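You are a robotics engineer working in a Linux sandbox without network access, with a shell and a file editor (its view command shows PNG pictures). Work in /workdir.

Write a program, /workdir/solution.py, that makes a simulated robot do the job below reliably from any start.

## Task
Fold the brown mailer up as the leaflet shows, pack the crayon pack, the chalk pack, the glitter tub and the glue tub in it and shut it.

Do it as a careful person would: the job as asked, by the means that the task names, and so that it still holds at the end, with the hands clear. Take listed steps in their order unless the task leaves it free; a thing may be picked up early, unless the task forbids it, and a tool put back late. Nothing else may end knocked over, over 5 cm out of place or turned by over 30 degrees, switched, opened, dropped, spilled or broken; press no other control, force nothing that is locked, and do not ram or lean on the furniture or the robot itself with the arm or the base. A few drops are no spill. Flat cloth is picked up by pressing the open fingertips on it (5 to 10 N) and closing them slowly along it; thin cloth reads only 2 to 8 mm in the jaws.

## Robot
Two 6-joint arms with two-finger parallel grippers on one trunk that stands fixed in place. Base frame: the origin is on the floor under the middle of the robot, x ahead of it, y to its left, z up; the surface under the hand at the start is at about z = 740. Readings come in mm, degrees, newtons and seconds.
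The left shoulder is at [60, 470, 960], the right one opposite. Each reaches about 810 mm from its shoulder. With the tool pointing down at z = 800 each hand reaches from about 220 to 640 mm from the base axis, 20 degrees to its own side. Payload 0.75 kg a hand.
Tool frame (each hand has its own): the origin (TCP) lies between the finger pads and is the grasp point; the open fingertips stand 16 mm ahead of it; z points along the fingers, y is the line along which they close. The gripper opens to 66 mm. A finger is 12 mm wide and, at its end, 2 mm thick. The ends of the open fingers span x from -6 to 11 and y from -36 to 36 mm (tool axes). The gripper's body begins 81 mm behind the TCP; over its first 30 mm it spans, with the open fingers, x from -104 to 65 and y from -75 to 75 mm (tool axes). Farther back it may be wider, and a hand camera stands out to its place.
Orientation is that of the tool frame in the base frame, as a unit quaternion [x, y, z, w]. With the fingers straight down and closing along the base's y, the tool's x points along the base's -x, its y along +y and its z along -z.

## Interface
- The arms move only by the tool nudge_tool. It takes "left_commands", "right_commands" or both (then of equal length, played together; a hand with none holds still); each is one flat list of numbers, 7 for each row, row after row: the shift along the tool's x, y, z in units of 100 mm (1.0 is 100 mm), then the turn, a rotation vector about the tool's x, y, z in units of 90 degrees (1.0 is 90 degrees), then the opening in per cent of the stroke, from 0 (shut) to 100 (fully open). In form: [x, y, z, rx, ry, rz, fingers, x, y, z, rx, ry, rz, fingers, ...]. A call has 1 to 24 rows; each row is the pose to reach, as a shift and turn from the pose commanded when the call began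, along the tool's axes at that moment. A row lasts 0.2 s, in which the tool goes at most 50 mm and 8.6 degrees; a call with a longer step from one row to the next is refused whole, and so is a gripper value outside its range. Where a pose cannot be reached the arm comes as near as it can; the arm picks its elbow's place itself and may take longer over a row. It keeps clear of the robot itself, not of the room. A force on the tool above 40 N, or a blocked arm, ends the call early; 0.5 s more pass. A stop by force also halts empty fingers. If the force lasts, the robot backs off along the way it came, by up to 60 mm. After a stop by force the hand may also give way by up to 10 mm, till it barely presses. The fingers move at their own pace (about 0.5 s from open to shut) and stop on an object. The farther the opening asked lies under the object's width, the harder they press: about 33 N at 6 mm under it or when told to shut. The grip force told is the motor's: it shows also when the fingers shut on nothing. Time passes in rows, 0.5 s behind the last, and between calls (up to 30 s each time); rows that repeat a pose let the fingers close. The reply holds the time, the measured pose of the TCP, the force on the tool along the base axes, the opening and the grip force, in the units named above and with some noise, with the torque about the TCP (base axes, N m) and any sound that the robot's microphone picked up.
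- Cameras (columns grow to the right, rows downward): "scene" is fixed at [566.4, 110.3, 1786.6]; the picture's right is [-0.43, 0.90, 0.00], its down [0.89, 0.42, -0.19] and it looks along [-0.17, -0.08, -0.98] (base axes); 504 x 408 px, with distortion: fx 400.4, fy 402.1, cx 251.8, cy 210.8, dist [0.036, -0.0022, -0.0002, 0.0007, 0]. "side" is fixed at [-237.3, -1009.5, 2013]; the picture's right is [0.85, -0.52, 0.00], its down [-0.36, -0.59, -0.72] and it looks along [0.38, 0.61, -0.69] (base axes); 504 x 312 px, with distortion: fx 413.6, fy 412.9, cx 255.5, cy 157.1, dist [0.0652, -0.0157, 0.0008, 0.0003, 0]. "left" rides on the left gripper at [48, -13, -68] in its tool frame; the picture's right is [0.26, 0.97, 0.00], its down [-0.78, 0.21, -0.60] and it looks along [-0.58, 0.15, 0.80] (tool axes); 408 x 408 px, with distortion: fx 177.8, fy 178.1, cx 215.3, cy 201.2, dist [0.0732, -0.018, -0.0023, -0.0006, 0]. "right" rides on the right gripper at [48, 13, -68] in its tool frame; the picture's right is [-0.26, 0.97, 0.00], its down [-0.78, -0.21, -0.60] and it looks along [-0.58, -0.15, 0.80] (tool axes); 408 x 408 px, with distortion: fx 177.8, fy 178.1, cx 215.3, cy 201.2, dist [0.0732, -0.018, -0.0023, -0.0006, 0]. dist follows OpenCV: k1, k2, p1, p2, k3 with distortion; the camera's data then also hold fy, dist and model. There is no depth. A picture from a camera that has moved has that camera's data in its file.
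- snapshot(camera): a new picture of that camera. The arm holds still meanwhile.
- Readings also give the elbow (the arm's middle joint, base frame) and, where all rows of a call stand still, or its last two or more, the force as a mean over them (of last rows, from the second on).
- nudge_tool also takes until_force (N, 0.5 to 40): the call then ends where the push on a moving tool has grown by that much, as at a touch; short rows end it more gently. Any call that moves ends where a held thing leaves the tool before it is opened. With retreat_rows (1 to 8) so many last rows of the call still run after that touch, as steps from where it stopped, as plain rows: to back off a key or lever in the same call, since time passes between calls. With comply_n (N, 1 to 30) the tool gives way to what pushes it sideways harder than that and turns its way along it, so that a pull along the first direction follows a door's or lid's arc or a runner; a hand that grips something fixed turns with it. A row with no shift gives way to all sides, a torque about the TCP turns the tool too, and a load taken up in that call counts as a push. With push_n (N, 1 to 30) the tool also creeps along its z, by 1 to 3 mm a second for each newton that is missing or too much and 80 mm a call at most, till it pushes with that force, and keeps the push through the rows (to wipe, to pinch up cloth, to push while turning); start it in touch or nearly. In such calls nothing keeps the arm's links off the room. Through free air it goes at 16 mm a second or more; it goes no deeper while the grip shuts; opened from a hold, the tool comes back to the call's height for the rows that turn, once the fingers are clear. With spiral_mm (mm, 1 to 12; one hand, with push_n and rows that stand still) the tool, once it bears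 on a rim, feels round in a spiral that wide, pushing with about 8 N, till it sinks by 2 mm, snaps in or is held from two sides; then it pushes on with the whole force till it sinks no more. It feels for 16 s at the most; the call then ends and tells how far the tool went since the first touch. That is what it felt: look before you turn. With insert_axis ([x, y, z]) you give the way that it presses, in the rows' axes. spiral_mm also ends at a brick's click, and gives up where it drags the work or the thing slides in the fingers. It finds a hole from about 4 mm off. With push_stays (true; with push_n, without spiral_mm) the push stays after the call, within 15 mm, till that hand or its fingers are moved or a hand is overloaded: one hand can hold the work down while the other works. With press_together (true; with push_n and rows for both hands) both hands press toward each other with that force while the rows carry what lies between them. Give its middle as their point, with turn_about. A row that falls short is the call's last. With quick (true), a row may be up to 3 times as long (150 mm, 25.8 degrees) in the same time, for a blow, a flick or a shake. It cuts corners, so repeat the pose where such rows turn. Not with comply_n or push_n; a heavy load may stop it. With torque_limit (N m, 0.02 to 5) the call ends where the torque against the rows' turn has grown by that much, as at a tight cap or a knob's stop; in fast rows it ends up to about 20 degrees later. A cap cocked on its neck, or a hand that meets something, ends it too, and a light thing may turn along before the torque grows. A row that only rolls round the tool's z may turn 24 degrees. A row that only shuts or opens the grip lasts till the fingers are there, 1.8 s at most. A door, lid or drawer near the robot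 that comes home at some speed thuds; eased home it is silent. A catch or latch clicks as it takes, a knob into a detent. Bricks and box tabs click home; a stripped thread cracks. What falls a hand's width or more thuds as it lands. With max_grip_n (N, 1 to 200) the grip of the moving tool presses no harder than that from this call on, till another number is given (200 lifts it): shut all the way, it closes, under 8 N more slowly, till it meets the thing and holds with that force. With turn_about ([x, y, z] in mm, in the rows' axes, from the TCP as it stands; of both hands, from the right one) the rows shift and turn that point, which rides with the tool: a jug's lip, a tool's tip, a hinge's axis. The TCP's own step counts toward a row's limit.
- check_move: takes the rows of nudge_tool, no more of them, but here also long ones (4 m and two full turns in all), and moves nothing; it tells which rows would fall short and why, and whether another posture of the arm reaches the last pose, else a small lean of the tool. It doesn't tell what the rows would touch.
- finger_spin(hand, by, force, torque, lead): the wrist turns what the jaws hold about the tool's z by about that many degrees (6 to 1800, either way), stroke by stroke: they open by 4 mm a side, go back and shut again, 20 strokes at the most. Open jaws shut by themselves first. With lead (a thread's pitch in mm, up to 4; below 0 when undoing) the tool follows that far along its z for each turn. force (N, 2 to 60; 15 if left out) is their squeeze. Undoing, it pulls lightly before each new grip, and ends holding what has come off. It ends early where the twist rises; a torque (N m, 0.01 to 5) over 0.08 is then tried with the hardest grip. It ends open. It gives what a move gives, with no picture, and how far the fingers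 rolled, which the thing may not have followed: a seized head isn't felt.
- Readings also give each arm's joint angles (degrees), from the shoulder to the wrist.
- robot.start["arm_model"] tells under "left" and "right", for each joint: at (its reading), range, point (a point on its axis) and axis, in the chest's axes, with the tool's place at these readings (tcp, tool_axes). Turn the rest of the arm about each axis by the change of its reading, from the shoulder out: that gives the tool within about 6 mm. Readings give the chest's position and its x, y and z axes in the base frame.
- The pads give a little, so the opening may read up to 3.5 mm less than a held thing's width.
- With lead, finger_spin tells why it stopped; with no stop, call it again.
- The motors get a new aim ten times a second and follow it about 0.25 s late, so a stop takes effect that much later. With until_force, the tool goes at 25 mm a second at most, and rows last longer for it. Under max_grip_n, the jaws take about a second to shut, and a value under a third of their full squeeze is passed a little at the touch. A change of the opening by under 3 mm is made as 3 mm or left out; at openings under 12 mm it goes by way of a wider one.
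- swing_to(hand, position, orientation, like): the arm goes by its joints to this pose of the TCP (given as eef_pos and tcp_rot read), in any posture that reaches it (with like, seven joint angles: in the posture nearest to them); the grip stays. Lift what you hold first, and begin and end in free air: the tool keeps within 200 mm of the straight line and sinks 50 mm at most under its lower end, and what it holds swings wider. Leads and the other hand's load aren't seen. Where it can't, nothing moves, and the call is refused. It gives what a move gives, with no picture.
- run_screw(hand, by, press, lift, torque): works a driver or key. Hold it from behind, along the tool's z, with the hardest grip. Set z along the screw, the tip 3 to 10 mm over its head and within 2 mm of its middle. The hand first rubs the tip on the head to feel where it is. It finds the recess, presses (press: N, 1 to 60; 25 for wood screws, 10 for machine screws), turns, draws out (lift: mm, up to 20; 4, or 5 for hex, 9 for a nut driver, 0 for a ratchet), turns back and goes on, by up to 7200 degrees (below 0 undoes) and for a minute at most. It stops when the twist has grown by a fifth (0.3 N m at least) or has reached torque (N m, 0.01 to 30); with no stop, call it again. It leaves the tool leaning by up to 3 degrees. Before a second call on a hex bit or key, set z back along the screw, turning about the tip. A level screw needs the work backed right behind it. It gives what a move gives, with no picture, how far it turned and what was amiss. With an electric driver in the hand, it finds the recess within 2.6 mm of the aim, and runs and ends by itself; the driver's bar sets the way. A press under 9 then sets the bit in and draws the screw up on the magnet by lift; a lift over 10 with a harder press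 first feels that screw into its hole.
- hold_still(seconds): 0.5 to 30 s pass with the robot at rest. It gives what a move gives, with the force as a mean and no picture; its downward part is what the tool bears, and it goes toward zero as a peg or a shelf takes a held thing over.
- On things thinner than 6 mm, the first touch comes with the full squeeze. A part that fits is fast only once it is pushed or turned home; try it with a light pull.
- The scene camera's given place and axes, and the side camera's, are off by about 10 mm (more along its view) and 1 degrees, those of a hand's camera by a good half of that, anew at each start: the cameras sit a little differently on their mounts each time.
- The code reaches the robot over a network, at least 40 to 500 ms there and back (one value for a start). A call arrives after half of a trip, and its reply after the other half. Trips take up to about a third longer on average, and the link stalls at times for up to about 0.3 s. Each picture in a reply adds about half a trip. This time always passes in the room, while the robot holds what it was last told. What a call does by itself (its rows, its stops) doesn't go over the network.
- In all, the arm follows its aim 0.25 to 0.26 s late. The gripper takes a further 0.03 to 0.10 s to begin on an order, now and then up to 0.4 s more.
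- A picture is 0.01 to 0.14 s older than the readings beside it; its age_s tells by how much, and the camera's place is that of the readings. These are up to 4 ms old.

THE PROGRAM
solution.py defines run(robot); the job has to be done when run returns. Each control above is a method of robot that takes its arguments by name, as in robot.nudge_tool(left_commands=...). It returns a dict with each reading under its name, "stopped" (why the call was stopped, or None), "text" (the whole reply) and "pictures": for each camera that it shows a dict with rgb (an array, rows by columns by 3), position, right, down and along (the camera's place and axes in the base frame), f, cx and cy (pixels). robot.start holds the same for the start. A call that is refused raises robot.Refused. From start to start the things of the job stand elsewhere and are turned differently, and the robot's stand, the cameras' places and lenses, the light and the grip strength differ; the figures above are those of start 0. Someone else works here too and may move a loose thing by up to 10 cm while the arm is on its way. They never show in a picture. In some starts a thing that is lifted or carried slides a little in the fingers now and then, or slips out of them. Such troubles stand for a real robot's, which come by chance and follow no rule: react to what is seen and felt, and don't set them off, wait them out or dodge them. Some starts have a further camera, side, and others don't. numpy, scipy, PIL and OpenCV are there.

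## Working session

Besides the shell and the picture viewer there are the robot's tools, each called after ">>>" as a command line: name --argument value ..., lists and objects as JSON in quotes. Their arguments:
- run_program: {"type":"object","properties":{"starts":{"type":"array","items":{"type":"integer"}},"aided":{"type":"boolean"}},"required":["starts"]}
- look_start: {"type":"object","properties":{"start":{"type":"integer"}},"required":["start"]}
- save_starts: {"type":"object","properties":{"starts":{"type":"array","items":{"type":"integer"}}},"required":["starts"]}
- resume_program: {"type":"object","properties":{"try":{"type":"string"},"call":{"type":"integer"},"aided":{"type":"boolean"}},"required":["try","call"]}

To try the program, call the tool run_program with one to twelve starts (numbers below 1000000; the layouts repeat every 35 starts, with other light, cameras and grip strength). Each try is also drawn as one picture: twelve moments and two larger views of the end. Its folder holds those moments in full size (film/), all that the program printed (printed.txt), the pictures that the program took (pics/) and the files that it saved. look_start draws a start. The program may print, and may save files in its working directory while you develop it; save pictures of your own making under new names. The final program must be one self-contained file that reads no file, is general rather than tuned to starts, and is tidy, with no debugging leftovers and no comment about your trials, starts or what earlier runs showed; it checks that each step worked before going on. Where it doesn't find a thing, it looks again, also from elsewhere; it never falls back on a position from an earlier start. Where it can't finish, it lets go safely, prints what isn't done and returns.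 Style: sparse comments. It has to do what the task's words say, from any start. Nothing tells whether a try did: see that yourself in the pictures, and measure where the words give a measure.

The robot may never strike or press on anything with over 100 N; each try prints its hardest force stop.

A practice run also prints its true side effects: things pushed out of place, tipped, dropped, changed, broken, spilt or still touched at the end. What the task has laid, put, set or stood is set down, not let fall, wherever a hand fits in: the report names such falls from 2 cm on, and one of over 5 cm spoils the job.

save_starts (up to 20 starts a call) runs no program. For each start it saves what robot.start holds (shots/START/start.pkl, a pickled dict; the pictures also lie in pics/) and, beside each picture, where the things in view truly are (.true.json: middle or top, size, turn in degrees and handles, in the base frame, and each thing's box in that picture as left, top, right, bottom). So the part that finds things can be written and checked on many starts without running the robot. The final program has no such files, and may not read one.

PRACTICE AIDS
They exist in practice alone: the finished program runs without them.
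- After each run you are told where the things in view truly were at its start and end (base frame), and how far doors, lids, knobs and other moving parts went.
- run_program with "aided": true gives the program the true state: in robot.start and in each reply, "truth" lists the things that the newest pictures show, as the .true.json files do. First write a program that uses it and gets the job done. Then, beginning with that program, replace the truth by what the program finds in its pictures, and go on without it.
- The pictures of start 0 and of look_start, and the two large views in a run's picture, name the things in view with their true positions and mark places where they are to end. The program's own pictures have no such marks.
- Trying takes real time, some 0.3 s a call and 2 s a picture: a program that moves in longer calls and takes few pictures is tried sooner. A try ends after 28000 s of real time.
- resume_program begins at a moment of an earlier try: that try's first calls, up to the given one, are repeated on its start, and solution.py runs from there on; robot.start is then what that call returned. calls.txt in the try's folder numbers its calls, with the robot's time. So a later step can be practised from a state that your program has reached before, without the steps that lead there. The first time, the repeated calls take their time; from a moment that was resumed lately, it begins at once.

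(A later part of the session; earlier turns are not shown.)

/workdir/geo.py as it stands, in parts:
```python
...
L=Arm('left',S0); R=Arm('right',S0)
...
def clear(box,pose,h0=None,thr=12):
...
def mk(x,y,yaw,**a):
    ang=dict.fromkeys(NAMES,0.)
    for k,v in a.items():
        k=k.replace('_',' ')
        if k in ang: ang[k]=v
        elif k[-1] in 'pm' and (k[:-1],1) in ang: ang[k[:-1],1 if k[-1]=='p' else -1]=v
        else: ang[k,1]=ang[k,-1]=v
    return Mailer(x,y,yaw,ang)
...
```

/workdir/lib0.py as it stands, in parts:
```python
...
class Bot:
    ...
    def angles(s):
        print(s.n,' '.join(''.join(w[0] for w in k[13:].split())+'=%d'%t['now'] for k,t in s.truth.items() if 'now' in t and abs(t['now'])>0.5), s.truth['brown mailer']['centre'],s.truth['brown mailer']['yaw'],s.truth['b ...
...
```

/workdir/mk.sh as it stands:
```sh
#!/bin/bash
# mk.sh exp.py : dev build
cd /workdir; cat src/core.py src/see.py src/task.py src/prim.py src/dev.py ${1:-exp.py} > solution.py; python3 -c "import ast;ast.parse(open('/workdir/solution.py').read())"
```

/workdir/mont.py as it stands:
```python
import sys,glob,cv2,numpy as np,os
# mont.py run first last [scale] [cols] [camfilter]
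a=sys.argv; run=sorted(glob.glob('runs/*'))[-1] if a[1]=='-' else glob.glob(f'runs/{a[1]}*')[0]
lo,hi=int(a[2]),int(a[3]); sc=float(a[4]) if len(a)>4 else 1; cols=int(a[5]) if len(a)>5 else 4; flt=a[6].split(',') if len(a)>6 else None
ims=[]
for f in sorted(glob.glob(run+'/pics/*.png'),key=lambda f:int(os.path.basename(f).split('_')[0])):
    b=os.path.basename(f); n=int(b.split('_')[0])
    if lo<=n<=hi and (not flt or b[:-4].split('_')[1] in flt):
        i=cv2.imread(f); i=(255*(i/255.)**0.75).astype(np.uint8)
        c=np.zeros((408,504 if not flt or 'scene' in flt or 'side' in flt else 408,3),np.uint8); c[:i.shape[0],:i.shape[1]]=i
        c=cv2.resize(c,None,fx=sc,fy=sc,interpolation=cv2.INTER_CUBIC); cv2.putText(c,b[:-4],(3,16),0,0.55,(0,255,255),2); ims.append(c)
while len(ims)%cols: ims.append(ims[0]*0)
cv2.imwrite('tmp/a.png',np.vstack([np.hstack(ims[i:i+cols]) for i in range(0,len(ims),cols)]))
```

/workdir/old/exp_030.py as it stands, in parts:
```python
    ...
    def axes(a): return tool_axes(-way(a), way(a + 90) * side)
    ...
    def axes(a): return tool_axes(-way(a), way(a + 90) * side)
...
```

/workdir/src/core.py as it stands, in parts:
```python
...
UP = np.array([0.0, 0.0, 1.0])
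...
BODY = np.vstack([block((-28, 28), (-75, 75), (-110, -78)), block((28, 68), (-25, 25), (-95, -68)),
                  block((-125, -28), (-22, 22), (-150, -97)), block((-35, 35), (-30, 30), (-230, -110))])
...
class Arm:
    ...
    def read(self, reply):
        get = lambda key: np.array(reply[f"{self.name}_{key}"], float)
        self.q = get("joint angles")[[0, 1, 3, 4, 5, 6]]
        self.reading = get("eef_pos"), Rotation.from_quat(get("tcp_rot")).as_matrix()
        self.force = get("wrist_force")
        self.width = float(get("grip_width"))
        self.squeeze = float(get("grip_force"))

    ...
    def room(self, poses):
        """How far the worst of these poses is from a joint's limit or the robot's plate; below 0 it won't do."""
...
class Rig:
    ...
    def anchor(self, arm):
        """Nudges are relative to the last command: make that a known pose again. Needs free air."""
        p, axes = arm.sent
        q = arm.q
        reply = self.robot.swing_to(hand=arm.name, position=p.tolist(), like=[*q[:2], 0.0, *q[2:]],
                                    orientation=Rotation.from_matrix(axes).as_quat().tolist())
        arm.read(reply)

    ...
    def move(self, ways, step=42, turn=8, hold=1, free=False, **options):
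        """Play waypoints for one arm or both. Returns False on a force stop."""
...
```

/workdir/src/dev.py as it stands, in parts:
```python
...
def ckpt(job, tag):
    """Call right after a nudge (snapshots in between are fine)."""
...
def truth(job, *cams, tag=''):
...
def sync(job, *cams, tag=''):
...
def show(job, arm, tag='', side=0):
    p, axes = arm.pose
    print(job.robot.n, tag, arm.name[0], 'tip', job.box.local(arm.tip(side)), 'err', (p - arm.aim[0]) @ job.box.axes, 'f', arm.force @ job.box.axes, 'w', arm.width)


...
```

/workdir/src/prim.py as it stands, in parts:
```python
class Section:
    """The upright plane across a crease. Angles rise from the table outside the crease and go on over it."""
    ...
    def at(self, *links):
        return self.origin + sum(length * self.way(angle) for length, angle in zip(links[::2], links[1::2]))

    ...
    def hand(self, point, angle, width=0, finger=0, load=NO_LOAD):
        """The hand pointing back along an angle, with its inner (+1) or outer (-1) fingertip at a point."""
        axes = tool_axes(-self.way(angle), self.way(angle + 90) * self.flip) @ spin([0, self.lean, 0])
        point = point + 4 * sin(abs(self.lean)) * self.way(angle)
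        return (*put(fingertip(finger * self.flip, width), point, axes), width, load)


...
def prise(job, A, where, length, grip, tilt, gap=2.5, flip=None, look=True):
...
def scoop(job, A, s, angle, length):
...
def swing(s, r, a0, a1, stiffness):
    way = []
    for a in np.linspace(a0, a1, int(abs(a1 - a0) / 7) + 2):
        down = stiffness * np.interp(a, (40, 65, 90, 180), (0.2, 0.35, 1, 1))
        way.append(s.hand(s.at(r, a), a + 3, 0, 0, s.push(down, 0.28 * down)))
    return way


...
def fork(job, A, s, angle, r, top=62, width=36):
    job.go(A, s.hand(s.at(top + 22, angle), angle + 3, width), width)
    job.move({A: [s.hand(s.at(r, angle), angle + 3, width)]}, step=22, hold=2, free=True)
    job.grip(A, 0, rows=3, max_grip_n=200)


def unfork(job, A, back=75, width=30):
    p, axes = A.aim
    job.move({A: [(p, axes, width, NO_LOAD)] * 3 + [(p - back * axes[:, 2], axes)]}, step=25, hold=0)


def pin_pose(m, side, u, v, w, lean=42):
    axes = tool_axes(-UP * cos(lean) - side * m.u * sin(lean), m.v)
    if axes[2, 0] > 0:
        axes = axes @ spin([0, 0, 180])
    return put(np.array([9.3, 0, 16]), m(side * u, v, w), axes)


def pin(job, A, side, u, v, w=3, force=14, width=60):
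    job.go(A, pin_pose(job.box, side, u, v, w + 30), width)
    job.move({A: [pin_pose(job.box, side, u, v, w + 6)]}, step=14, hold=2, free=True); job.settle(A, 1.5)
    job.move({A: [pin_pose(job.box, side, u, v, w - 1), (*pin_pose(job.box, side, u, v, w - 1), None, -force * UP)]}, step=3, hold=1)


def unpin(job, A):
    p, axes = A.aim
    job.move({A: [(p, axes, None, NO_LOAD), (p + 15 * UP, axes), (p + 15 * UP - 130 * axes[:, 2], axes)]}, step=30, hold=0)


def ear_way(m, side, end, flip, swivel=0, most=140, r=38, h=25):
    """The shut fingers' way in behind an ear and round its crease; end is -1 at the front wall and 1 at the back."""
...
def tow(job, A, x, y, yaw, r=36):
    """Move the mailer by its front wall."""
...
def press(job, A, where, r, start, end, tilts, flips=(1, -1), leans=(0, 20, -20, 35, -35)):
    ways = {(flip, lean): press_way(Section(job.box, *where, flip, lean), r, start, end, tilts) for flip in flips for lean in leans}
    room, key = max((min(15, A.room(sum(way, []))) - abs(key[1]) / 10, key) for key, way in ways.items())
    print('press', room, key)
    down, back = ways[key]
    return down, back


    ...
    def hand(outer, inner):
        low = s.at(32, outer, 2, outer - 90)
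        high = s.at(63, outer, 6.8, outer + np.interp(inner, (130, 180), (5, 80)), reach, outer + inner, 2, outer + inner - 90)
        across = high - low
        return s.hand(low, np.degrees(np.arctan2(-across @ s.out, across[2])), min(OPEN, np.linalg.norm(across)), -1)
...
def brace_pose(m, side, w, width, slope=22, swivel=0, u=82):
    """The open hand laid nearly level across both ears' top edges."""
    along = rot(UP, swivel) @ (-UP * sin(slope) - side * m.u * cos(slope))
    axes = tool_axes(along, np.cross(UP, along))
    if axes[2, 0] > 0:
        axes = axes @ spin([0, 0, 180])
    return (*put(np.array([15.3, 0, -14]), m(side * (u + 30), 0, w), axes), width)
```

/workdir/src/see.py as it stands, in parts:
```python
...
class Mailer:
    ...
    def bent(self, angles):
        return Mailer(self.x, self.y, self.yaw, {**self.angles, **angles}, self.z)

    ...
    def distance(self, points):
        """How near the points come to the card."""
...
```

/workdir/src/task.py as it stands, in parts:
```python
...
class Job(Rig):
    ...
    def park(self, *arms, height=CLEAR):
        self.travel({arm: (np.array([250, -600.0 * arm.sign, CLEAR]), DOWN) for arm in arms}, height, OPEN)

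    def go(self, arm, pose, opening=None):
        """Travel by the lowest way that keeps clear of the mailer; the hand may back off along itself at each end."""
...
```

```bash
cd /workdir && sed -n '/^def experiment/,$p' runs/042_start27/solution.py; sed -n '/^def experiment/,$p' runs/047_start27/solution.py; cat tmp/lay4.py | head -30
```

```text
def experiment(job, tag):
    L, R = job.arms
    job.anchor(L); job.anchor(R)
    if tag == 'at S1':
        haul(job, L, 326, 240, -88, lift=3)
        s = Section(job.box, 0, 244.3, (0, 1), job.flip)
        job.move({L: swing(s, job.r, 84, 125, 5) + swing(s, job.r, 118, 80, 0)}, hold=0); unfork(job, L, 40, 40)
        sync(job, 'left', 'scene', tag='let go')
        prise(job, L, (-173.1, 0, (-1, 0)), 59.2, 11, 42, flip=-1)
        sync(job, 'left', 'scene', tag='prised')
        s = Section(job.box, 0, 244.3, (0, 1), job.flip)
        fork(job, L, s, 80, 36, top=44, width=50); job.r = 36
        pin(job, R, 1, 150, -8)
        up, over, back = lid_way(job.box, job.r, job.flip)
        job.move({L: up}, step=25, hold=0)
        job.move({R: [(*R.aim, None, NO_LOAD), (R.aim[0] + 15 * UP, R.aim[1]), (R.aim[0] + 15 * UP - 130 * R.aim[1][:, 2], R.aim[1])]}, step=30, hold=0)
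        job.move({L: over + back}, step=28, hold=0)
        unfork(job, L, 45)
        sync(job, 'left', 'scene', tag='set'); ckpt(job, 'back up')
    pin(job, R, 1, 150, -8)
    for end in (-1, 1):
        room, sw = max((min(L.room(sum(ear_way(job.box, -1, end, -1, sw), [])), 15) - abs(sw) / 10, sw) for sw in (0, 10, 20, -10))
        into, fold, out = ear_way(job.box, -1, end, -1, sw); print('ear', room, sw)
        if end < 0: job.move({L: [(L.aim[0] + [0, 200, 0], L.aim[1])]}, hold=0)
        job.travel({L: into[0][:2]}, TABLE + 130, 0)
        job.move({L: into[1:]}, step=20, hold=2, free=True); show(job, L, 'behind'); truth(job, 'left', 'scene')
        job.move({L: fold[:6]}, step=12, hold=1); truth(job, 'left', 'scene')
        job.move({L: fold[6:]}, step=12, hold=2); show(job, L); truth(job, 'left', 'scene')
        job.move({L: out}, step=20, hold=1)
        sync(job, 'left', 'scene', tag='set')
    ckpt(job, 'ears')
def experiment(job, tag):
    L, R = job.arms
    job.anchor(L); job.anchor(R)
    if tag == 'back up':
        pin(job, R, 1, 185, 0)
        down, back = press(job, L, (-30, 61.5, (0, 1)), 52, 60, 150, ((60, 130, 170), (35, 85, 90)))
        job.go(L, down[0], 0)
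        job.move({L: down[1:]}, step=12, hold=2); show(job, L); truth(job, 'left', 'scene')
        job.move({L: back}, step=18, hold=0); unpin(job, R)
        sync(job, 'left', 'scene', tag='set')
        tow(job, L, 412, 225, -90)
        sync(job, 'left', 'scene', tag='towed')
        pin(job, R, 1, 185, 0)
        for end in (-1, 1):
            into, fold, out = ear_way(job.box, -1, end, -1, most=135)
            job.go(L, into[0], 0)
            job.move({L: into[1:] + fold + out}, step=16, hold=0)
            sync(job, 'left', 'scene', tag='set')
        ckpt(job, 'ears')
    s3 = Section(job.box, -173.1, -33, (-1, 0), -1, -10); s1 = Section(job.box, -103.3, -33, (-1, 0), -1, -10)
    r = scoop(job, L, s3, job.box.angles['inner', -1], 59.2)
    job.move({L: swing(s3, r, 42, 105, 2) + swing(s3, r, 95, 55, 0)}, hold=0); unfork(job, L, 45, 24)
    sync(job, 'left', 'scene', tag='set')
    down, back = press(job, L, (-173.1, 0, (-1, 0)), 42, 50, 166, ((50, 120, 166), (40, 58, 62)), flips=(-1,))
    job.go(L, down[0], 0)
    job.move({L: down[1:]}, step=10, hold=2); show(job, L); truth(job, 'left', 'scene')
    job.move({L: back}, step=18, hold=0)
    sync(job, 'left', 'scene', tag='preset')
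    s3 = Section(job.box, -173.1, -33, (-1, 0), -1, -10); s1 = Section(job.box, -103.3, -33, (-1, 0), -1, -10)
    fork(job, L, s3, 85, 30, top=59)
    up, ease = raise_way(s1, 30)
    job.move({L: up}, step=14, hold=1); show(job, L); truth(job, 'left', 'scene')
    job.move({L: ease}, step=14, hold=0); unfork(job, L, 50, 30)
    sync(job, 'left', 'scene', tag='set'); ckpt(job, 'raised')
    for end in (-1, 1):
        right_wall(job, L, -1, end, -1)
    sync(job, 'left', 'scene', tag='set'); ckpt(job, 'righted')
exec(open('lay2.py').read().split("if __name__")[0])
import collections
print(collections.Counter(k for s in range(35) for k in things(s) if 'mailer' not in k))
import pickle
ims=[]
for s in range(35):
    st=pickle.load(open(f'shots/{s}/start.pkl','rb'))
    v=View(st['pictures']['scene'])
    im=v.from_above(v.rgb,(450,-200),(80,190),4.5,TABLE)[::-1,::-1,::-1].copy()
    im=(255*(im/255.)**0.7).astype(np.uint8)
    for y in (200,300,400,500): cv2.line(im,(189-int((y+200)/4.5),0),(189-int((y+200)/4.5),79),(0,0,255),1)
    for x in (620,670): cv2.line(im,(0,79-int((x-450)/4.5)),(189,79-int((x-450)/4.5)),(0,255,0),1)
    cv2.putText(im,str(s),(160,75),0,0.5,(0,255,255),2); ims.append(im)
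cv2.imwrite('tmp/a.png',np.vstack([np.hstack(ims[i:i+7]) for i in range(0,len(ims),7)]))
```

```bash
cd /workdir && cat > tmp/g2.py <<'E'
exec(open('/workdir/geo.py').read())
for x,y,yaw in ((375,215,66),(375,215,80),(400,215,60),(375,240,50),(420,200,70),(375,215,95)):
  b=mk(x,y,yaw,front=64,back=66,front_earm=60,back_earm=60,innerm=16,lid=5,tuck=15)
  print(x,y,yaw,'brace',[round(R.room([brace_pose(b,-1,w,66,28)])) for w in (80,50)],clear(b,brace_pose(b,-1,52,20,28)),'pin',round(R.room([pin_pose(b,-1,150,0,3)])),clear(b,pin_pose(b,-1,150,0,3)))
  for end in (-1,1):
    for flip in (1,-1):
      o=[]
      for sw in (-20,0,20):
        w=ear_way(b,1,end,flip,sw); o.append('%d %s'%(round(L.room(sum(w,[]))),clear(b,w[1][-1],thr=8)))
      print('  ear',end,flip,o)
  for flip in (1,-1):
    s=Section(b,173.1,0,(1,0),flip); ps=[s.hand(s.at(-4,0,1.5,90),88+t,w,1) for t,w in ((0,66),(42,60))]
    print('  prise',flip,round(L.room(ps)),clear(b,ps[0],thr=8),'|',clear(b,ps[1],thr=8))
E
python3 tmp/g2.py
```

```text
375 215 66 brace [-1, -1]  pin -1 
  ear -1 1 ['-1 ', '11 ', '19 d405/wing+ 0']
  ear -1 -1 ['-1 ', '9 ', '18 ']
  ear 1 1 ['26 ', '31 d405/wing+ 0', '34 rail/wing+ 0, body/wing+ 0, d405/wing+ 0']
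  ear 1 -1 ['26 ', '30 cam/wing+ 0', '34 rail/wing+ 5, body/wing+ 5, cam/wing+ 0']
  prise 1 8  | d405/lid 0, d405/wing+ 0
  prise -1 33  | 
375 215 80 brace [16, 15]  pin 11 
  ear -1 1 ['12 ', '20 ', '26 d405/wing+ 0']
  ear -1 -1 ['11 ', '19 ', '26 ']
  ear 1 1 ['33 ', '5 d405/wing+ 0', '-26 rail/wing+ 0, body/wing+ 0, d405/wing+ 0']
  ear 1 -1 ['32 ', '35 cam/wing+ 0', '30 rail/wing+ 5, body/wing+ 5, cam/wing+ 0']
  prise 1 -1  | d405/lid 0, d405/wing+ 0
  prise -1 29  | 
400 215 60 brace [6, 7]  pin -1 
  ear -1 1 ['-1 ', '-1 ', '12 d405/wing+ 0']
  ear -1 -1 ['-1 ', '-1 ', '10 ']
  ear 1 1 ['20 ', '25 d405/wing+ 0', '30 rail/wing+ 0, body/wing+ 0, d405/wing+ 0']
  ear 1 -1 ['19 ', '24 cam/wing+ 0', '29 rail/wing+ 5, body/wing+ 5, cam/wing+ 0']
  prise 1 14  | d405/lid 0, d405/wing+ 0
  prise -1 30  | 
375 240 50 brace [10, 1]  pin -21 
  ear -1 1 ['-1 ', '-1 ', '9 d405/wing+ 0']
  ear -1 -1 ['-1 ', '-1 ', '8 ']
  ear 1 1 ['17 ', '22 d405/wing+ 0', '27 rail/wing+ 0, body/wing+ 0, d405/wing+ 0']
  ear 1 -1 ['16 ', '21 cam/wing+ 0', '26 rail/wing+ 5, body/wing+ 5, cam/wing+ 0']
  prise 1 24  | d405/lid 0, d405/wing+ 0
  prise -1 30  | 
420 200 70 brace [10, 12]  pin 4 
  ear -1 1 ['-1 ', '5 ', '15 d405/wing+ 0']
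  ear -1 -1 ['-1 ', '3 ', '14 ']
  ear 1 1 ['24 ', '29 d405/wing+ 0', '33 rail/wing+ 0, body/wing+ 0, d405/wing+ 0']
  ear 1 -1 ['23 ', '28 cam/wing+ 0', '33 rail/wing+ 5, body/wing+ 5, cam/wing+ 0']
  prise 1 3  | d405/lid 0, d405/wing+ 0
  prise -1 28  | 
375 215 95 brace [13, 9]  pin 14 
  ear -1 1 ['22 ', '28 ', '33 d405/wing+ 0']
  ear -1 -1 ['21 ', '27 ', '32 ']
  ear 1 1 ['-19 ', '-36 d405/wing+ 0', '-36 rail/wing+ 0, body/wing+ 0, d405/wing+ 0']
  ear 1 -1 ['34 ', '6 cam/wing+ 0', '-25 rail/wing+ 5, body/wing+ 5, cam/wing+ 0']
  prise 1 1  | d405/lid 0, d405/wing+ 0
  prise -1 22  | 
```

```bash
cd /workdir && cat >> src/prim.py <<'E'


def merit(arm, box, poses):
    """How well these poses keep off the joints' limits, and the hand's body off the mailer."""
    room = arm.room(poses)
    return room if room < 0 else min(15, room, box.distance(np.vstack([p + BODY @ axes.T for p, axes, *_ in poses])) - 6)


def fold_ear(job, A, side, end):
    ways = {(flip, swivel): ear_way(job.box, side, end, flip, swivel) for flip in (1, -1) for swivel in (0, 10, -10, 20, -20)}
    score, key = max((merit(A, job.box, sum(way, [])) - abs(key[1]) / 10, key) for key, way in ways.items())
    print('ear', side, end, round(score), key)
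    into, fold, out = ways[key]
    job.go(A, into[0], 0)
    job.move({A: into[1:] + fold + fold[-1:] * 2 + out}, step=16, hold=0)
    job.box = job.box.bent({("front ear" if end < 0 else "back ear", side): 68})
E
cat > exp.py <<'E'
def experiment(job, tag):
    L, R = job.arms
    job.anchor(L)
    if tag == 'ears':
        unpin(job, R); job.anchor(R); job.park(R, height=0)
        sync(job, 'left', 'scene')
        tow(job, L, 385, 215, 85)
        sync(job, 'left', 'scene', tag='turned'); ckpt(job, 'turned')
    pin(job, R, -1, 150, 0)
    for end in (-1, 1):
        fold_ear(job, L, 1, end); sync(job, 'left', 'scene', tag='set')
    prise(job, L, (173.1, 0, (1, 0)), 59.2, 11, 42, flip=-1)
    sync(job, 'left', 'scene', tag='prised'); ckpt(job, 'B prised')
    s3 = Section(job.box, 173.1, 0, (1, 0), -1)
    r = scoop(job, L, s3, job.box.angles['inner', 1], 59.2)
    job.move({L: swing(s3, r, 42, 105, 2) + swing(s3, r, 95, 55, 0)}, hold=0); unfork(job, L, 45, 24)
    sync(job, 'left', 'scene', tag='set')
    down, back = press(job, L, (173.1, 0, (1, 0)), 42, 50, 166, ((50, 120, 166), (40, 58, 62)), flips=(-1,))
    job.go(L, down[0], 0)
    job.move({L: down[1:]}, step=10, hold=2); show(job, L); truth(job, 'left', 'scene')
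    job.move({L: back}, step=18, hold=0)
    sync(job, 'left', 'scene', tag='preset'); ckpt(job, 'B preset')
    unpin(job, R)
    job.go(R, brace_pose(job.box, -1, 90, 66, 28), 66); sync(job, 'right', 'scene')
    for w, width, n in ((72, 66, 0), (64, 66, 0), (64, 66, 6), (60, 46, 6), (53, 22, 6)):
        job.move({R: [(*brace_pose(job.box, -1, w, width, 28), -n * UP)]}, step=5, hold=2, free=w > 70, max_grip_n=12); show(job, R); truth(job, 'right', 'left')
    ckpt(job, 'braced')
E
./mk.sh
```

```text
(no output)
```

>>> resume_program --try "047_start27" --call 203 --aided true

```text
start 27: the program ran to its end; ended at 496 s after 40 calls; force stops 1, the hardest at 40 N; side effects: kit box right inner is still touched; kit box left side is still touched; picture: runs/049_start27/film.png
truly, at the start (base frame, mm): brown mailer middle [369.0, 146.0, 741.0], turned -89.0 degrees; crayon pack middle [561.0, -310.0, 753.0], turned -171.0 degrees; brown mailer inside top [373.0, 146.0, 743.0], turned -89.0 degrees; chalk pack middle [481.0, -317.0, 753.0], turned -176.0 degrees; glitter tub middle [551.0, -210.0, 756.0], turned -174.0 degrees; glue tub middle [472.0, -218.0, 756.0], turned -174.0 degrees; brown mailer right outer wall middle [371.0, 11.0, 741.0], turned to 0.0 degrees (shut 90.0, open 0.0); brown mailer right wall top middle [372.0, -23.0, 741.0], turned to 0.0 degrees (shut 90.0, open 0.0); brown mailer right front ear middle [280.0, 17.0, 741.0], turned to -0.0 degrees (shut 90.0, open 0.0); brown mailer right inner wall middle [373.0, -58.0, 741.0], turned to 0.0 degrees (shut 90.0, open 0.0); brown mailer right back ear middle [463.0, 21.0, 741.0], turned to 0.0 degrees (shut 90.0, open 0.0); brown mailer front wall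 middle [276.0, 145.0, 741.0], turned to 0.0 degrees (shut 90.0, open 0.0); brown mailer back wall middle [462.0, 148.0, 741.0], turned to -0.0 degrees (shut 90.0, open 0.0); brown mailer right lid wing middle [556.0, 34.0, 741.0], turned to 0.0 degrees (shut 90.0, open 0.0); brown mailer lid middle [553.0, 150.0, 741.0], turned to -0.0 degrees (shut 90.0, open 0.0); brown mailer left outer wall middle [366.0, 281.0, 741.0], turned to 0.0 degrees (shut 90.0, open 0.0)
truly, at the end (base frame, mm): brown mailer middle [385.0, 212.0, 742.0], turned 83.0 degrees; crayon pack middle [561.0, -310.0, 753.0], turned -171.0 degrees; brown mailer inside top [381.0, 213.0, 743.0], turned 83.0 degrees; chalk pack middle [481.0, -317.0, 753.0], turned -176.0 degrees; glitter tub middle [551.0, -210.0, 756.0], turned -174.0 degrees; glue tub middle [472.0, -218.0, 756.0], turned -174.0 degrees; brown mailer left wall top middle [366.0, 44.0, 742.0], turned to 0.3 degrees (shut 90.0, open 0.0); brown mailer left outer wall middle [370.0, 78.0, 741.0], turned to -0.0 degrees (shut 90.0, open 0.0); brown mailer right inner wall middle [409.0, 415.0, 741.0], turned to 2.0 degrees (shut 90.0, open 0.0); brown mailer right wall top middle [405.0, 381.0, 742.0], turned to -2.2 degrees (shut 90.0, open 0.0); brown mailer left inner wall middle [362.0, 11.0, 750.0], turned to 16.3 degrees (shut 90.0, open 0.0); brown mailer left front ear middle [423.0, 93.0, 778.0], turned to 57.9 degrees (shut 90.0, open 0.0); brown mailer left back ear middle [319.0, 105.0, 779.0], turned to 59.2 degrees (shut 90.0, open 0.0); brown mailer right outer wall middle [401.0, 346.0, 742.0], turned to 0.2 degrees (shut 90.0, open 0.0); brown mailer right back ear middle [345.0, 332.0, 779.0], turned to 58.0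 degrees (shut 90.0, open 0.0); brown mailer right front ear middle [450.0, 321.0, 778.0], turned to 55.7 degrees (shut 90.0, open 0.0)
truly, parts that move: brown mailer right outer wall turns from 90 (shut) to 0 (open) degrees: 0 at the start, 0 to 1.4 on the way, 0.2 at the end; brown mailer right wall top turns from 90 (shut) to 0 (open) degrees: 0 at the start, -2.2 to 0.3 on the way, -2.2 at the end; brown mailer right front ear turns from 90 (shut) to 0 (open) degrees: -0 at the start, -1.2 to 91.1 on the way, 55.7 at the end; brown mailer right inner wall turns from 90 (shut) to 0 (open) degrees: 0 at the start, 0 to 2 on the way, 2 at the end; brown mailer right back ear turns from 90 (shut) to 0 (open) degrees: 0 at the start, -4.7 to 92.6 on the way, 58 at the end; brown mailer front wall turns from 90 (shut) to 0 (open) degrees: 0 at the start, 0 to 88.7 on the way, 71.8 at the end; brown mailer back wall turns from 90 (shut) to 0 (open) degrees: -0 at the start, -0 to 138.4 on the way, 62.5 at the end; brown mailer right lid wing turns from 90 (shut) to 0 (open) degrees: 0 at the start, 0 to 0.5 on the way, 0.5 at the end
resumed ears gap 0.5
209  fw=66 bw=63 l=5 liw=16 lfe=58 lbe=59 tf=15 | [410.0, 220.0, 742.0] -90.0 0
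tow 20.0 1 0
219 turned rfe=-1 rbe=-1 fw=72 bw=62 l=4 lfe=58 lbe=59 | [383.0, 213.0, 741.0] 84.0 0
CKPT turned call 220 t 437
ear 1 -1 15 (1, 0)
230 set rfe=65 rbe=-1 liw=16 lfe=58 lbe=59 | [384.0, 213.0, 742.0] 84.0 0
ear 1 1 6 (1, -10)
235 set rbe=65 liw=16 lfe=58 lbe=59 | [384.0, 213.0, 742.0] 84.0 0
(array([-1. ,  2.8, -0.3, -1.8, -0. , -0.2,  0. ]), 34)
242 closed 4.0 l tip [169.1  -0.3   2.8] err [-1.3 -0.2 -0.3] f [ 3.4  1.9 29. ] w 62.6
STOP 243 stopped in row 8 (left hand): the force on the tool passed its limit at 40 N (the readings are from after the 
Traceback (most recent call last):
  File "solution.py", line 1177, in run
    experiment(job, tag)
    ~~~~~~~~~~^^^^^^^^^^
  File "solution.py", line 1192, in experiment
    prise(job, L, (173.1, 0, (1, 0)), 59.2, 11, 42, flip=-1)
    ~~~~~^^^^^^^^^^^^^^^^^^^^^^^^^^^^^^^^^^^^^^^^^^^^^^^^^^^
  File "solution.py", line 858, in prise
    job.move({A: [(*hand(inside, 1.5, t, w)[:2], target, load) for t in np.linspace(0, tilt, 8)]}, step=20, turn=8, hold=0); show(job, A, 'tilt', s.flip)
    ~~~~~~~~^^^^^^^^^^^^^^^^^^^^^^^^^^^^^^^^^^^^^^^^^^^^^^^^^^^^^^^^^^^^^^^^^^^^^^^^^^^^^^^^^^^^^^^^^^^^^^^^^^^^^^^^^^^^^^^
  File "solution.py", line 1169, in logged_move
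    if not ok: raise Failed('force stop')
               ^^^^^^^^^^^^^^^^^^^^^^^^^^
<run_path>.Failed: force stop
```

View /workdir/runs/049_start27/film.png

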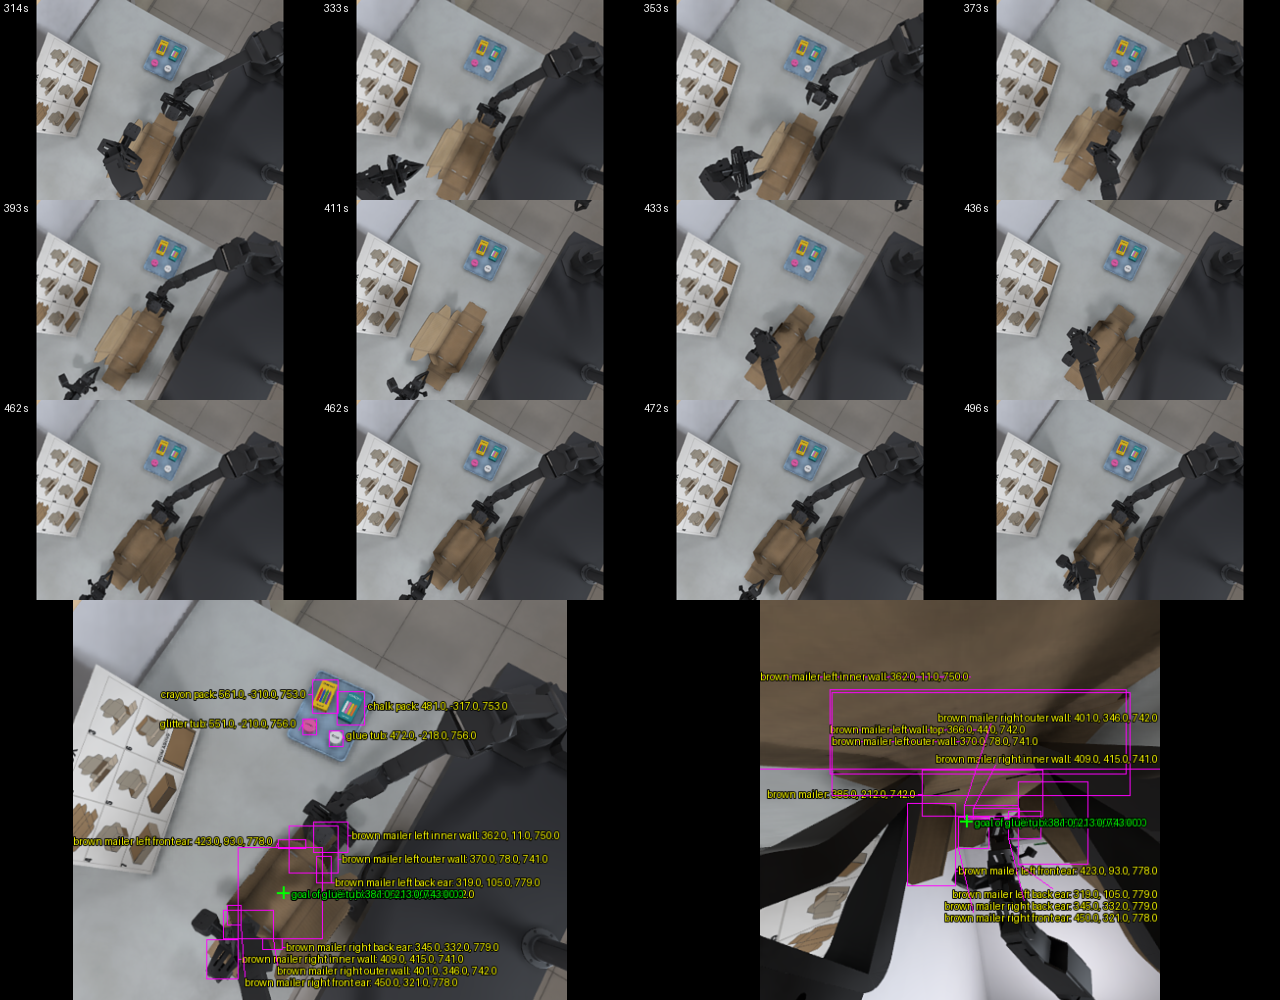

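```bash
cd /workdir && python3 - <<'E'
s=open('exp.py').read()
a="""    for end in (-1, 1):
        fold_ear(job, L, 1, end); sync(job, 'left', 'scene', tag='set')
"""
b="""    prise(job, L, (173.1, 0, (1, 0)), 59.2, 11, 42, flip=-1)
    sync(job, 'left', 'scene', tag='prised'); ckpt(job, 'B prised')
"""
s=s.replace(a+b,b+a)
open('exp.py','w').write(s)
E
./mk.sh
```

```text
(no output)
```

>>> resume_program --try "049_start27" --call 220 --aided true

```text
start 27: the program ran to its end; ended at 555 s after 69 calls; force stops 0; side effects: none; picture: runs/050_start27/film.png
truly, at the start (base frame, mm): brown mailer middle [369.0, 146.0, 741.0], turned -89.0 degrees; crayon pack middle [561.0, -310.0, 753.0], turned -171.0 degrees; brown mailer inside top [373.0, 146.0, 743.0], turned -89.0 degrees; chalk pack middle [481.0, -317.0, 753.0], turned -176.0 degrees; glitter tub middle [551.0, -210.0, 756.0], turned -174.0 degrees; glue tub middle [472.0, -218.0, 756.0], turned -174.0 degrees; brown mailer right outer wall middle [371.0, 11.0, 741.0], turned to 0.0 degrees (shut 90.0, open 0.0); brown mailer right wall top middle [372.0, -23.0, 741.0], turned to 0.0 degrees (shut 90.0, open 0.0); brown mailer right front ear middle [280.0, 17.0, 741.0], turned to -0.0 degrees (shut 90.0, open 0.0); brown mailer right inner wall middle [373.0, -58.0, 741.0], turned to 0.0 degrees (shut 90.0, open 0.0); brown mailer right back ear middle [463.0, 21.0, 741.0], turned to 0.0 degrees (shut 90.0, open 0.0); brown mailer front wall middle [276.0, 145.0, 741.0], turned to 0.0 degrees (shut 90.0, open 0.0); brown mailer back wall middle [462.0, 148.0, 741.0], turned to -0.0 degrees (shut 90.0, open 0.0); brown mailer right lid wing middle [556.0, 34.0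, 741.0], turned to 0.0 degrees (shut 90.0, open 0.0); brown mailer lid middle [553.0, 150.0, 741.0], turned to -0.0 degrees (shut 90.0, open 0.0); brown mailer left outer wall middle [366.0, 281.0, 741.0], turned to 0.0 degrees (shut 90.0, open 0.0)
truly, at the end (base frame, mm): brown mailer middle [382.0, 217.0, 741.0], turned 85.0 degrees; crayon pack middle [561.0, -310.0, 753.0], turned -171.0 degrees; brown mailer inside top [378.0, 217.0, 743.0], turned 85.0 degrees; chalk pack middle [481.0, -317.0, 753.0], turned -176.0 degrees; glitter tub middle [551.0, -210.0, 756.0], turned -174.0 degrees; glue tub middle [472.0, -218.0, 756.0], turned -174.0 degrees; brown mailer left outer wall middle [369.0, 83.0, 742.0], turned to 0.4 degrees (shut 90.0, open 0.0); brown mailer left front ear middle [424.0, 93.0, 776.0], turned to 44.0 degrees (shut 90.0, open 0.0); brown mailer left back ear middle [317.0, 103.0, 776.0], turned to 45.1 degrees (shut 90.0, open 0.0); brown mailer left wall top middle [366.0, 48.0, 742.0], turned to 0.3 degrees (shut 90.0, open 0.0); brown mailer right inner wall middle [399.0, 395.0, 772.0], turned to 79.0 degrees (shut 90.0, open 0.0); brown mailer left inner wall middle [363.0, 15.0, 751.0], turned to 16.3 degrees (shut 90.0, open 0.0); brown mailer right wall top middle [398.0, 386.0, 742.0], turned to 1.3 degrees (shut 90.0, open 0.0); brown mailer left lid wing middle [272.0, 111.0, 859.0], turned to 0.3 degrees (shut 90.0, open 0.0); brown mailer front wall middle [453.0, 210.0, 771.0], turned to 70.6 degrees (shut 90.0, open 0.0); brown mailer back wall middle [310.0, 224.0, 771.0], turned to 70.3 degrees (shut 90.0, open 0.0)
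truly, parts that move: brown mailer right outer wall turns from 90 (shut) to 0 (open) degrees: 0 at the start, -0.1 to 3 on the way, 0.6 at the end; brown mailer right wall top turns from 90 (shut) to 0 (open) degrees: 0 at the start, -0.2 to 9.9 on the way, 1.3 at the end; brown mailer right front ear turns from 90 (shut) to 0 (open) degrees: -0 at the start, -1.2 to 91 on the way, 66.9 at the end; brown mailer right inner wall turns from 90 (shut) to 0 (open) degrees: 0 at the start, 0 to 150.6 on the way, 79 at the end; brown mailer right back ear turns from 90 (shut) to 0 (open) degrees: 0 at the start, -0.8 to 93.6 on the way, 67.1 at the end; brown mailer front wall turns from 90 (shut) to 0 (open) degrees: 0 at the start, 0 to 88.3 on the way, 70.6 at the end; brown mailer back wall turns from 90 (shut) to 0 (open) degrees: -0 at the start, -0 to 70.3 on the way, 70.3 at the end; brown mailer right lid wing turns from 90 (shut) to 0 (open) degrees: 0 at the start, 0 to 0.5 on the way, 0.5 at the end
resumed turned gap 0.6
(array([-1. ,  1.9, -0.6, -1.5,  0.1, -0. ,  0. ]), 46)
233 closed 4.1 l tip [169.   -1.2   2.7] err [-1.3 -1.  -0.3] f [ 2.8 -3.6 27.7] w 62.8
234 tilt l tip [169.1  -1.6   3.9] err [-0.3 -1.7  0. ] f [ 9.2  5.6 30.4] w 60.7
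235  rwt=1 rfe=-1 riw=42 rbe=-1 liw=16 lfe=58 lbe=59 | [383.0, 212.0, 742.0] 84.0 0
238 prised rfe=-1 riw=16 rbe=-1 liw=16 lfe=58 lbe=59 | [383.0, 212.0, 742.0] 84.0 0
CKPT B prised call 239 t 476
ear 1 -1 14 (-1, -10)
244 set rfe=67 riw=16 rbe=-1 liw=16 lfe=58 lbe=59 | [383.0, 212.0, 741.0] 84.0 0
ear 1 1 5 (1, -10)
250 set riw=16 rbe=67 liw=16 lfe=58 lbe=59 | [383.0, 212.0, 741.0] 84.0 0
261 set row=1 rwt=1 rfe=67 riw=42 rbe=67 liw=16 lfe=58 lbe=59 | [383.0, 213.0, 741.0] 84.0 0
press 15.0 (-1, 0)
263  l tip [135.5  -1.2  16.2] err [ 2.3 -1.2  0.7] f [2.5 0.3 6.6] w 0.0
265  rwt=10 rfe=76 riw=151 rbe=74 liw=16 lfe=58 lbe=59 | [383.0, 213.0, 741.0] 84.0 0
268 preset row=1 rwt=1 rfe=67 riw=79 rbe=67 liw=16 lfe=58 lbe=59 | [383.0, 213.0, 741.0] 84.0 0
CKPT B preset call 269 t 538
273  row=1 rwt=1 riw=79 fw=64 liw=16 lfe=58 lbe=59 | [383.0, 212.0, 742.0] 84.0 0
274  r tip [-79.9   0.1  67.1] err [ 0.5  0.1 -0.5] f [-10.1   5.8   6.4] w 66.1
276  rwt=1 riw=79 fw=64 bw=58 liw=16 lfe=58 lbe=59 | [383.0, 212.0, 742.0] 84.0 0
277  r tip [-80.7   0.5  59.7] err [-0.4  0.4  0.1] f [-9.4  4.7  7.4] w 66.1
279  rwt=1 riw=79 fw=64 bw=58 liw=16 lfe=58 lbe=59 | [383.0, 212.0, 742.0] 84.0 0
280  r tip [-85.   -4.1  53.5] err [-4.6 -4.  -6.1] f [ 0.6 -1.4  6.6] w 66.1
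282  rwt=1 riw=79 fw=64 bw=66 liw=16 lfe=43 lbe=48 | [383.0, 212.0, 742.0] 84.0 0
283  r tip [-86.6  -2.3  44.6] err [ -6.1  -2.3 -10.9] f [-3.4  0.5  4.7] w 48.1
285  rwt=1 riw=79 fw=67 bw=68 liw=16 lfe=35 lbe=39 | [382.0, 213.0, 741.0] 84.0 0
286  r tip [-86.6  -0.7  36.3] err [ -6.   -0.8 -12.1] f [-5.5  2.1  4. ] w 22.1
288  rwt=1 riw=79 fw=71 bw=70 liw=16 lfe=44 lbe=45 | [382.0, 217.0, 741.0] 85.0 0
CKPT braced call 289 t 554
```

```bash
cd /workdir && python3 mont.py 050 0 999 0.9 3 right; ls runs/050_start27/pics | tr '\n' ' '
```

```text
283_left.json 283_left.png 290_left.json 290_left.png 293_left.json 293_left.png 294_scene.json 294_scene.png 299_left.json 299_left.png 300_scene.json 300_scene.png 305_left.json 305_left.png 306_scene.json 306_scene.png 316_left.json 316_left.png 317_scene.json 317_scene.png 320_left.json 320_left.png 321_scene.json 321_scene.png 323_left.json 323_left.png 324_scene.json 324_scene.png 328_right.json 328_right.png 329_scene.json 329_scene.png 331_right.json 331_right.png 332_left.json 332_left.png 334_right.json 334_right.png 335_left.json 335_left.png 337_right.json 337_right.png 338_left.json 338_left.png 340_right.json 340_right.png 341_left.json 341_left.png 343_right.json 343_right.png 344_left.json 344_left.png 
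```

View /workdir/tmp/a.png

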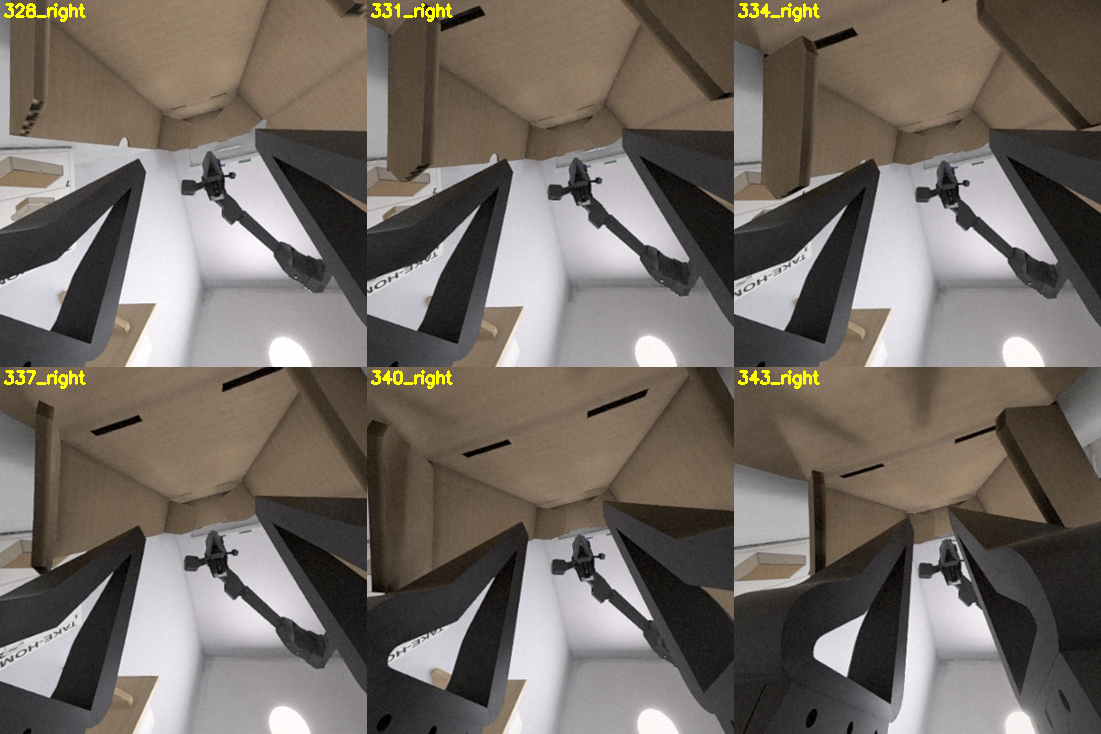

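```bash
cd /workdir && cat runs/029_start27/printed.txt | cut -c1-150; sed -n '/^def experiment/,$p' runs/029_start27/solution.py; cat runs/045_start27/printed.txt runs/046_start27/printed.txt | cut -c1-150 | head -40
```

```text
resumed ear60 gap 0.5
75  lbe=63 | [338.0, 281.0, 742.0] -97.0 0
81 max lbe=119 | [337.0, 281.0, 742.0] -96.0 0
84 set lbe=66 | [338.0, 282.0, 742.0] -97.0 0
85  lbe=66 | [338.0, 282.0, 742.0] -97.0 0
93 max lbe=118 | [338.0, 282.0, 742.0] -96.0 0
96 set lbe=68 | [338.0, 283.0, 742.0] -97.0 0
97  lbe=68 | [338.0, 283.0, 742.0] -97.0 0
105 max lbe=119 | [337.0, 283.0, 742.0] -97.0 0
108 set lbe=70 | [339.0, 284.0, 742.0] -97.0 0
109  lbe=70 | [339.0, 284.0, 742.0] -97.0 0
117 max lbe=100 | [341.0, 282.0, 741.0] -96.0 0
120 set lbe=70 | [339.0, 284.0, 742.0] -97.0 0
121  lbe=70 | [339.0, 284.0, 742.0] -97.0 0
128 max lbe=69 | [339.0, 286.0, 742.0] -97.0 0
STOP 129 stopped in row 9 (left hand): the force on the tool passed its limit at 44 N (the readings are from after the 
STOP 130 stopped in row 3 (left hand): the force on the tool passed its limit at 60 N (the readings are from after the 
131 set lbe=50 | [345.0, 285.0, 742.0] -96.0 0
132  lbe=50 | [345.0, 285.0, 742.0] -96.0 0
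138 max bw=2 lbe=116 | [347.0, 283.0, 742.0] -97.0 0
141 set lbe=63 | [349.0, 283.0, 742.0] -96.0 0
def experiment(job, tag):
    L, R = job.arms
    for goal, wait in ((119, 0), (119, 0), (119, 20), (100, 0), (30, 0), (119, 0)):
        sync(job)
        fork(job, L, (-100, 87), (-1, 0), now(job, 'left back ear'), goal, 'left back ear', wait=wait)
resumed back up gap 0.7
170 pin r tip [181.2  -0.2   6.1] err [-0.  -0.2  0.7] f [-2.5  1.6 17. ] w 59.9
press 6.425458619348738 (1, 35)
176  rfe=-1 rbe=-1 bw=112 l=7 lbe=-1 | [320.0, 240.0, 742.0] -87.0 0
177  l tip [-29.7  32.7  30.4] err [ 0.  21.  14.1] f [-0.   8.1 20.3] w 0.0
179  rfe=-1 rbe=-10 bw=142 l=6 lbe=-10 | [319.0, 240.0, 741.0] -87.0 0
183 set bw=75 l=5 lbe=-1 tf=15 | [313.0, 240.0, 741.0] -85.0 0
tow 20.0 1 0
192 towed rbe=-1 rlw=18 l=38 liw=16 lfe=-1 lbe=-1 tf=9 | [282.0, 101.0, 742.0] -103.0 0
  TXT 193 right hand out of reach, approached as far as the arm can: row 9 (row 9: the arm would meet the robot's body; short by 3.0 mm and 0.0 degree
Traceback (most recent call last):
  File "solution.py", line 1097, in run
    experiment(job, tag)
    ~~~~~~~~~~^^^^^^^^^^
  File "solution.py", line 1116, in experiment
    pin(job, R, 1, 185, 0)
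    ~~~^^^^^^^^^^^^^^^^^^^
  File "solution.py", line 885, in pin
    job.travel({A: pin_pose(job.box, side, u, v, w + 45)}, TABLE + 150, width)
    ~~~~~~~~~~^^^^^^^^^^^^^^^^^^^^^^^^^^^^^^^^^^^^^^^^^^^^^^^^^^^^^^^^^^^^^^^^
  File "solution.py", line 315, in travel
    if not self.move(ways, hold=3, free=True):
           ~~~~~~~~~^^^^^^^^^^^^^^^^^^^^^^^^^
  File "solution.py", line 1089, in logged_move
    if not ok: raise Failed('force stop')
               ^^^^^^^^^^^^^^^^^^^^^^^^^^
<run_path>.Failed: force stop

resumed back up gap 0.7
press 6.425458619348738 (1, 35)
170  l tip [-29.1  30.1  46.5] err [0.7 5.4 6. ] f [ 0.2  7.9 -1.5] w 0.0
172  rfe=-1 rbe=-1 bw=130 l=7 lbe=-1 | [319.0, 240.0, 741.0] -87.0 0
176 set bw=67 l=5 lbe=-1 tf=15 | [320.0, 240.0, 742.0] -87.0 0
tow 20.0 1 0
STOP 179 stopped in row 4 (left hand): the force on the tool passed its limit at 45 N (the readings are from after the 
Traceback (most recent call last):
  File "solution.py", line 1153, in run
    experiment(job, tag)
    ~~~~~~~~~~^^^^^^^^^^
  File "solution.py", line 1167, in experiment
```

```bash
cd /workdir
cp exp.py old/exp_050.py; cat > exp.py <<'E'
def experiment(job, tag):
    L, R = job.arms
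    job.anchor(L)
    for cycles, low in ((1, 72), (3, 72), (4, 100), (8, 72), (8, 72)):
        sync(job, 'left', 'scene', tag='set')
        s = Section(job.box, 45, -61.5, (0, -1))
        fork(job, L, s, job.box.angles['front'], 26)
        way = swing(s, 26, 75, 140, 7)
        for _ in range(cycles - 1):
            way += swing(s, 26, 133, low, 3) + swing(s, 26, low + 7, 140, 7)
        job.move({L: way}, hold=2); truth(job, 'left', tag='max %d' % cycles)
        job.move({L: swing(s, 26, 133, 84, 0)}, hold=0); unfork(job, L, 65, 44)
    sync(job, 'left', 'scene', tag='set')
E
./mk.sh
```

```text
(no output)
```

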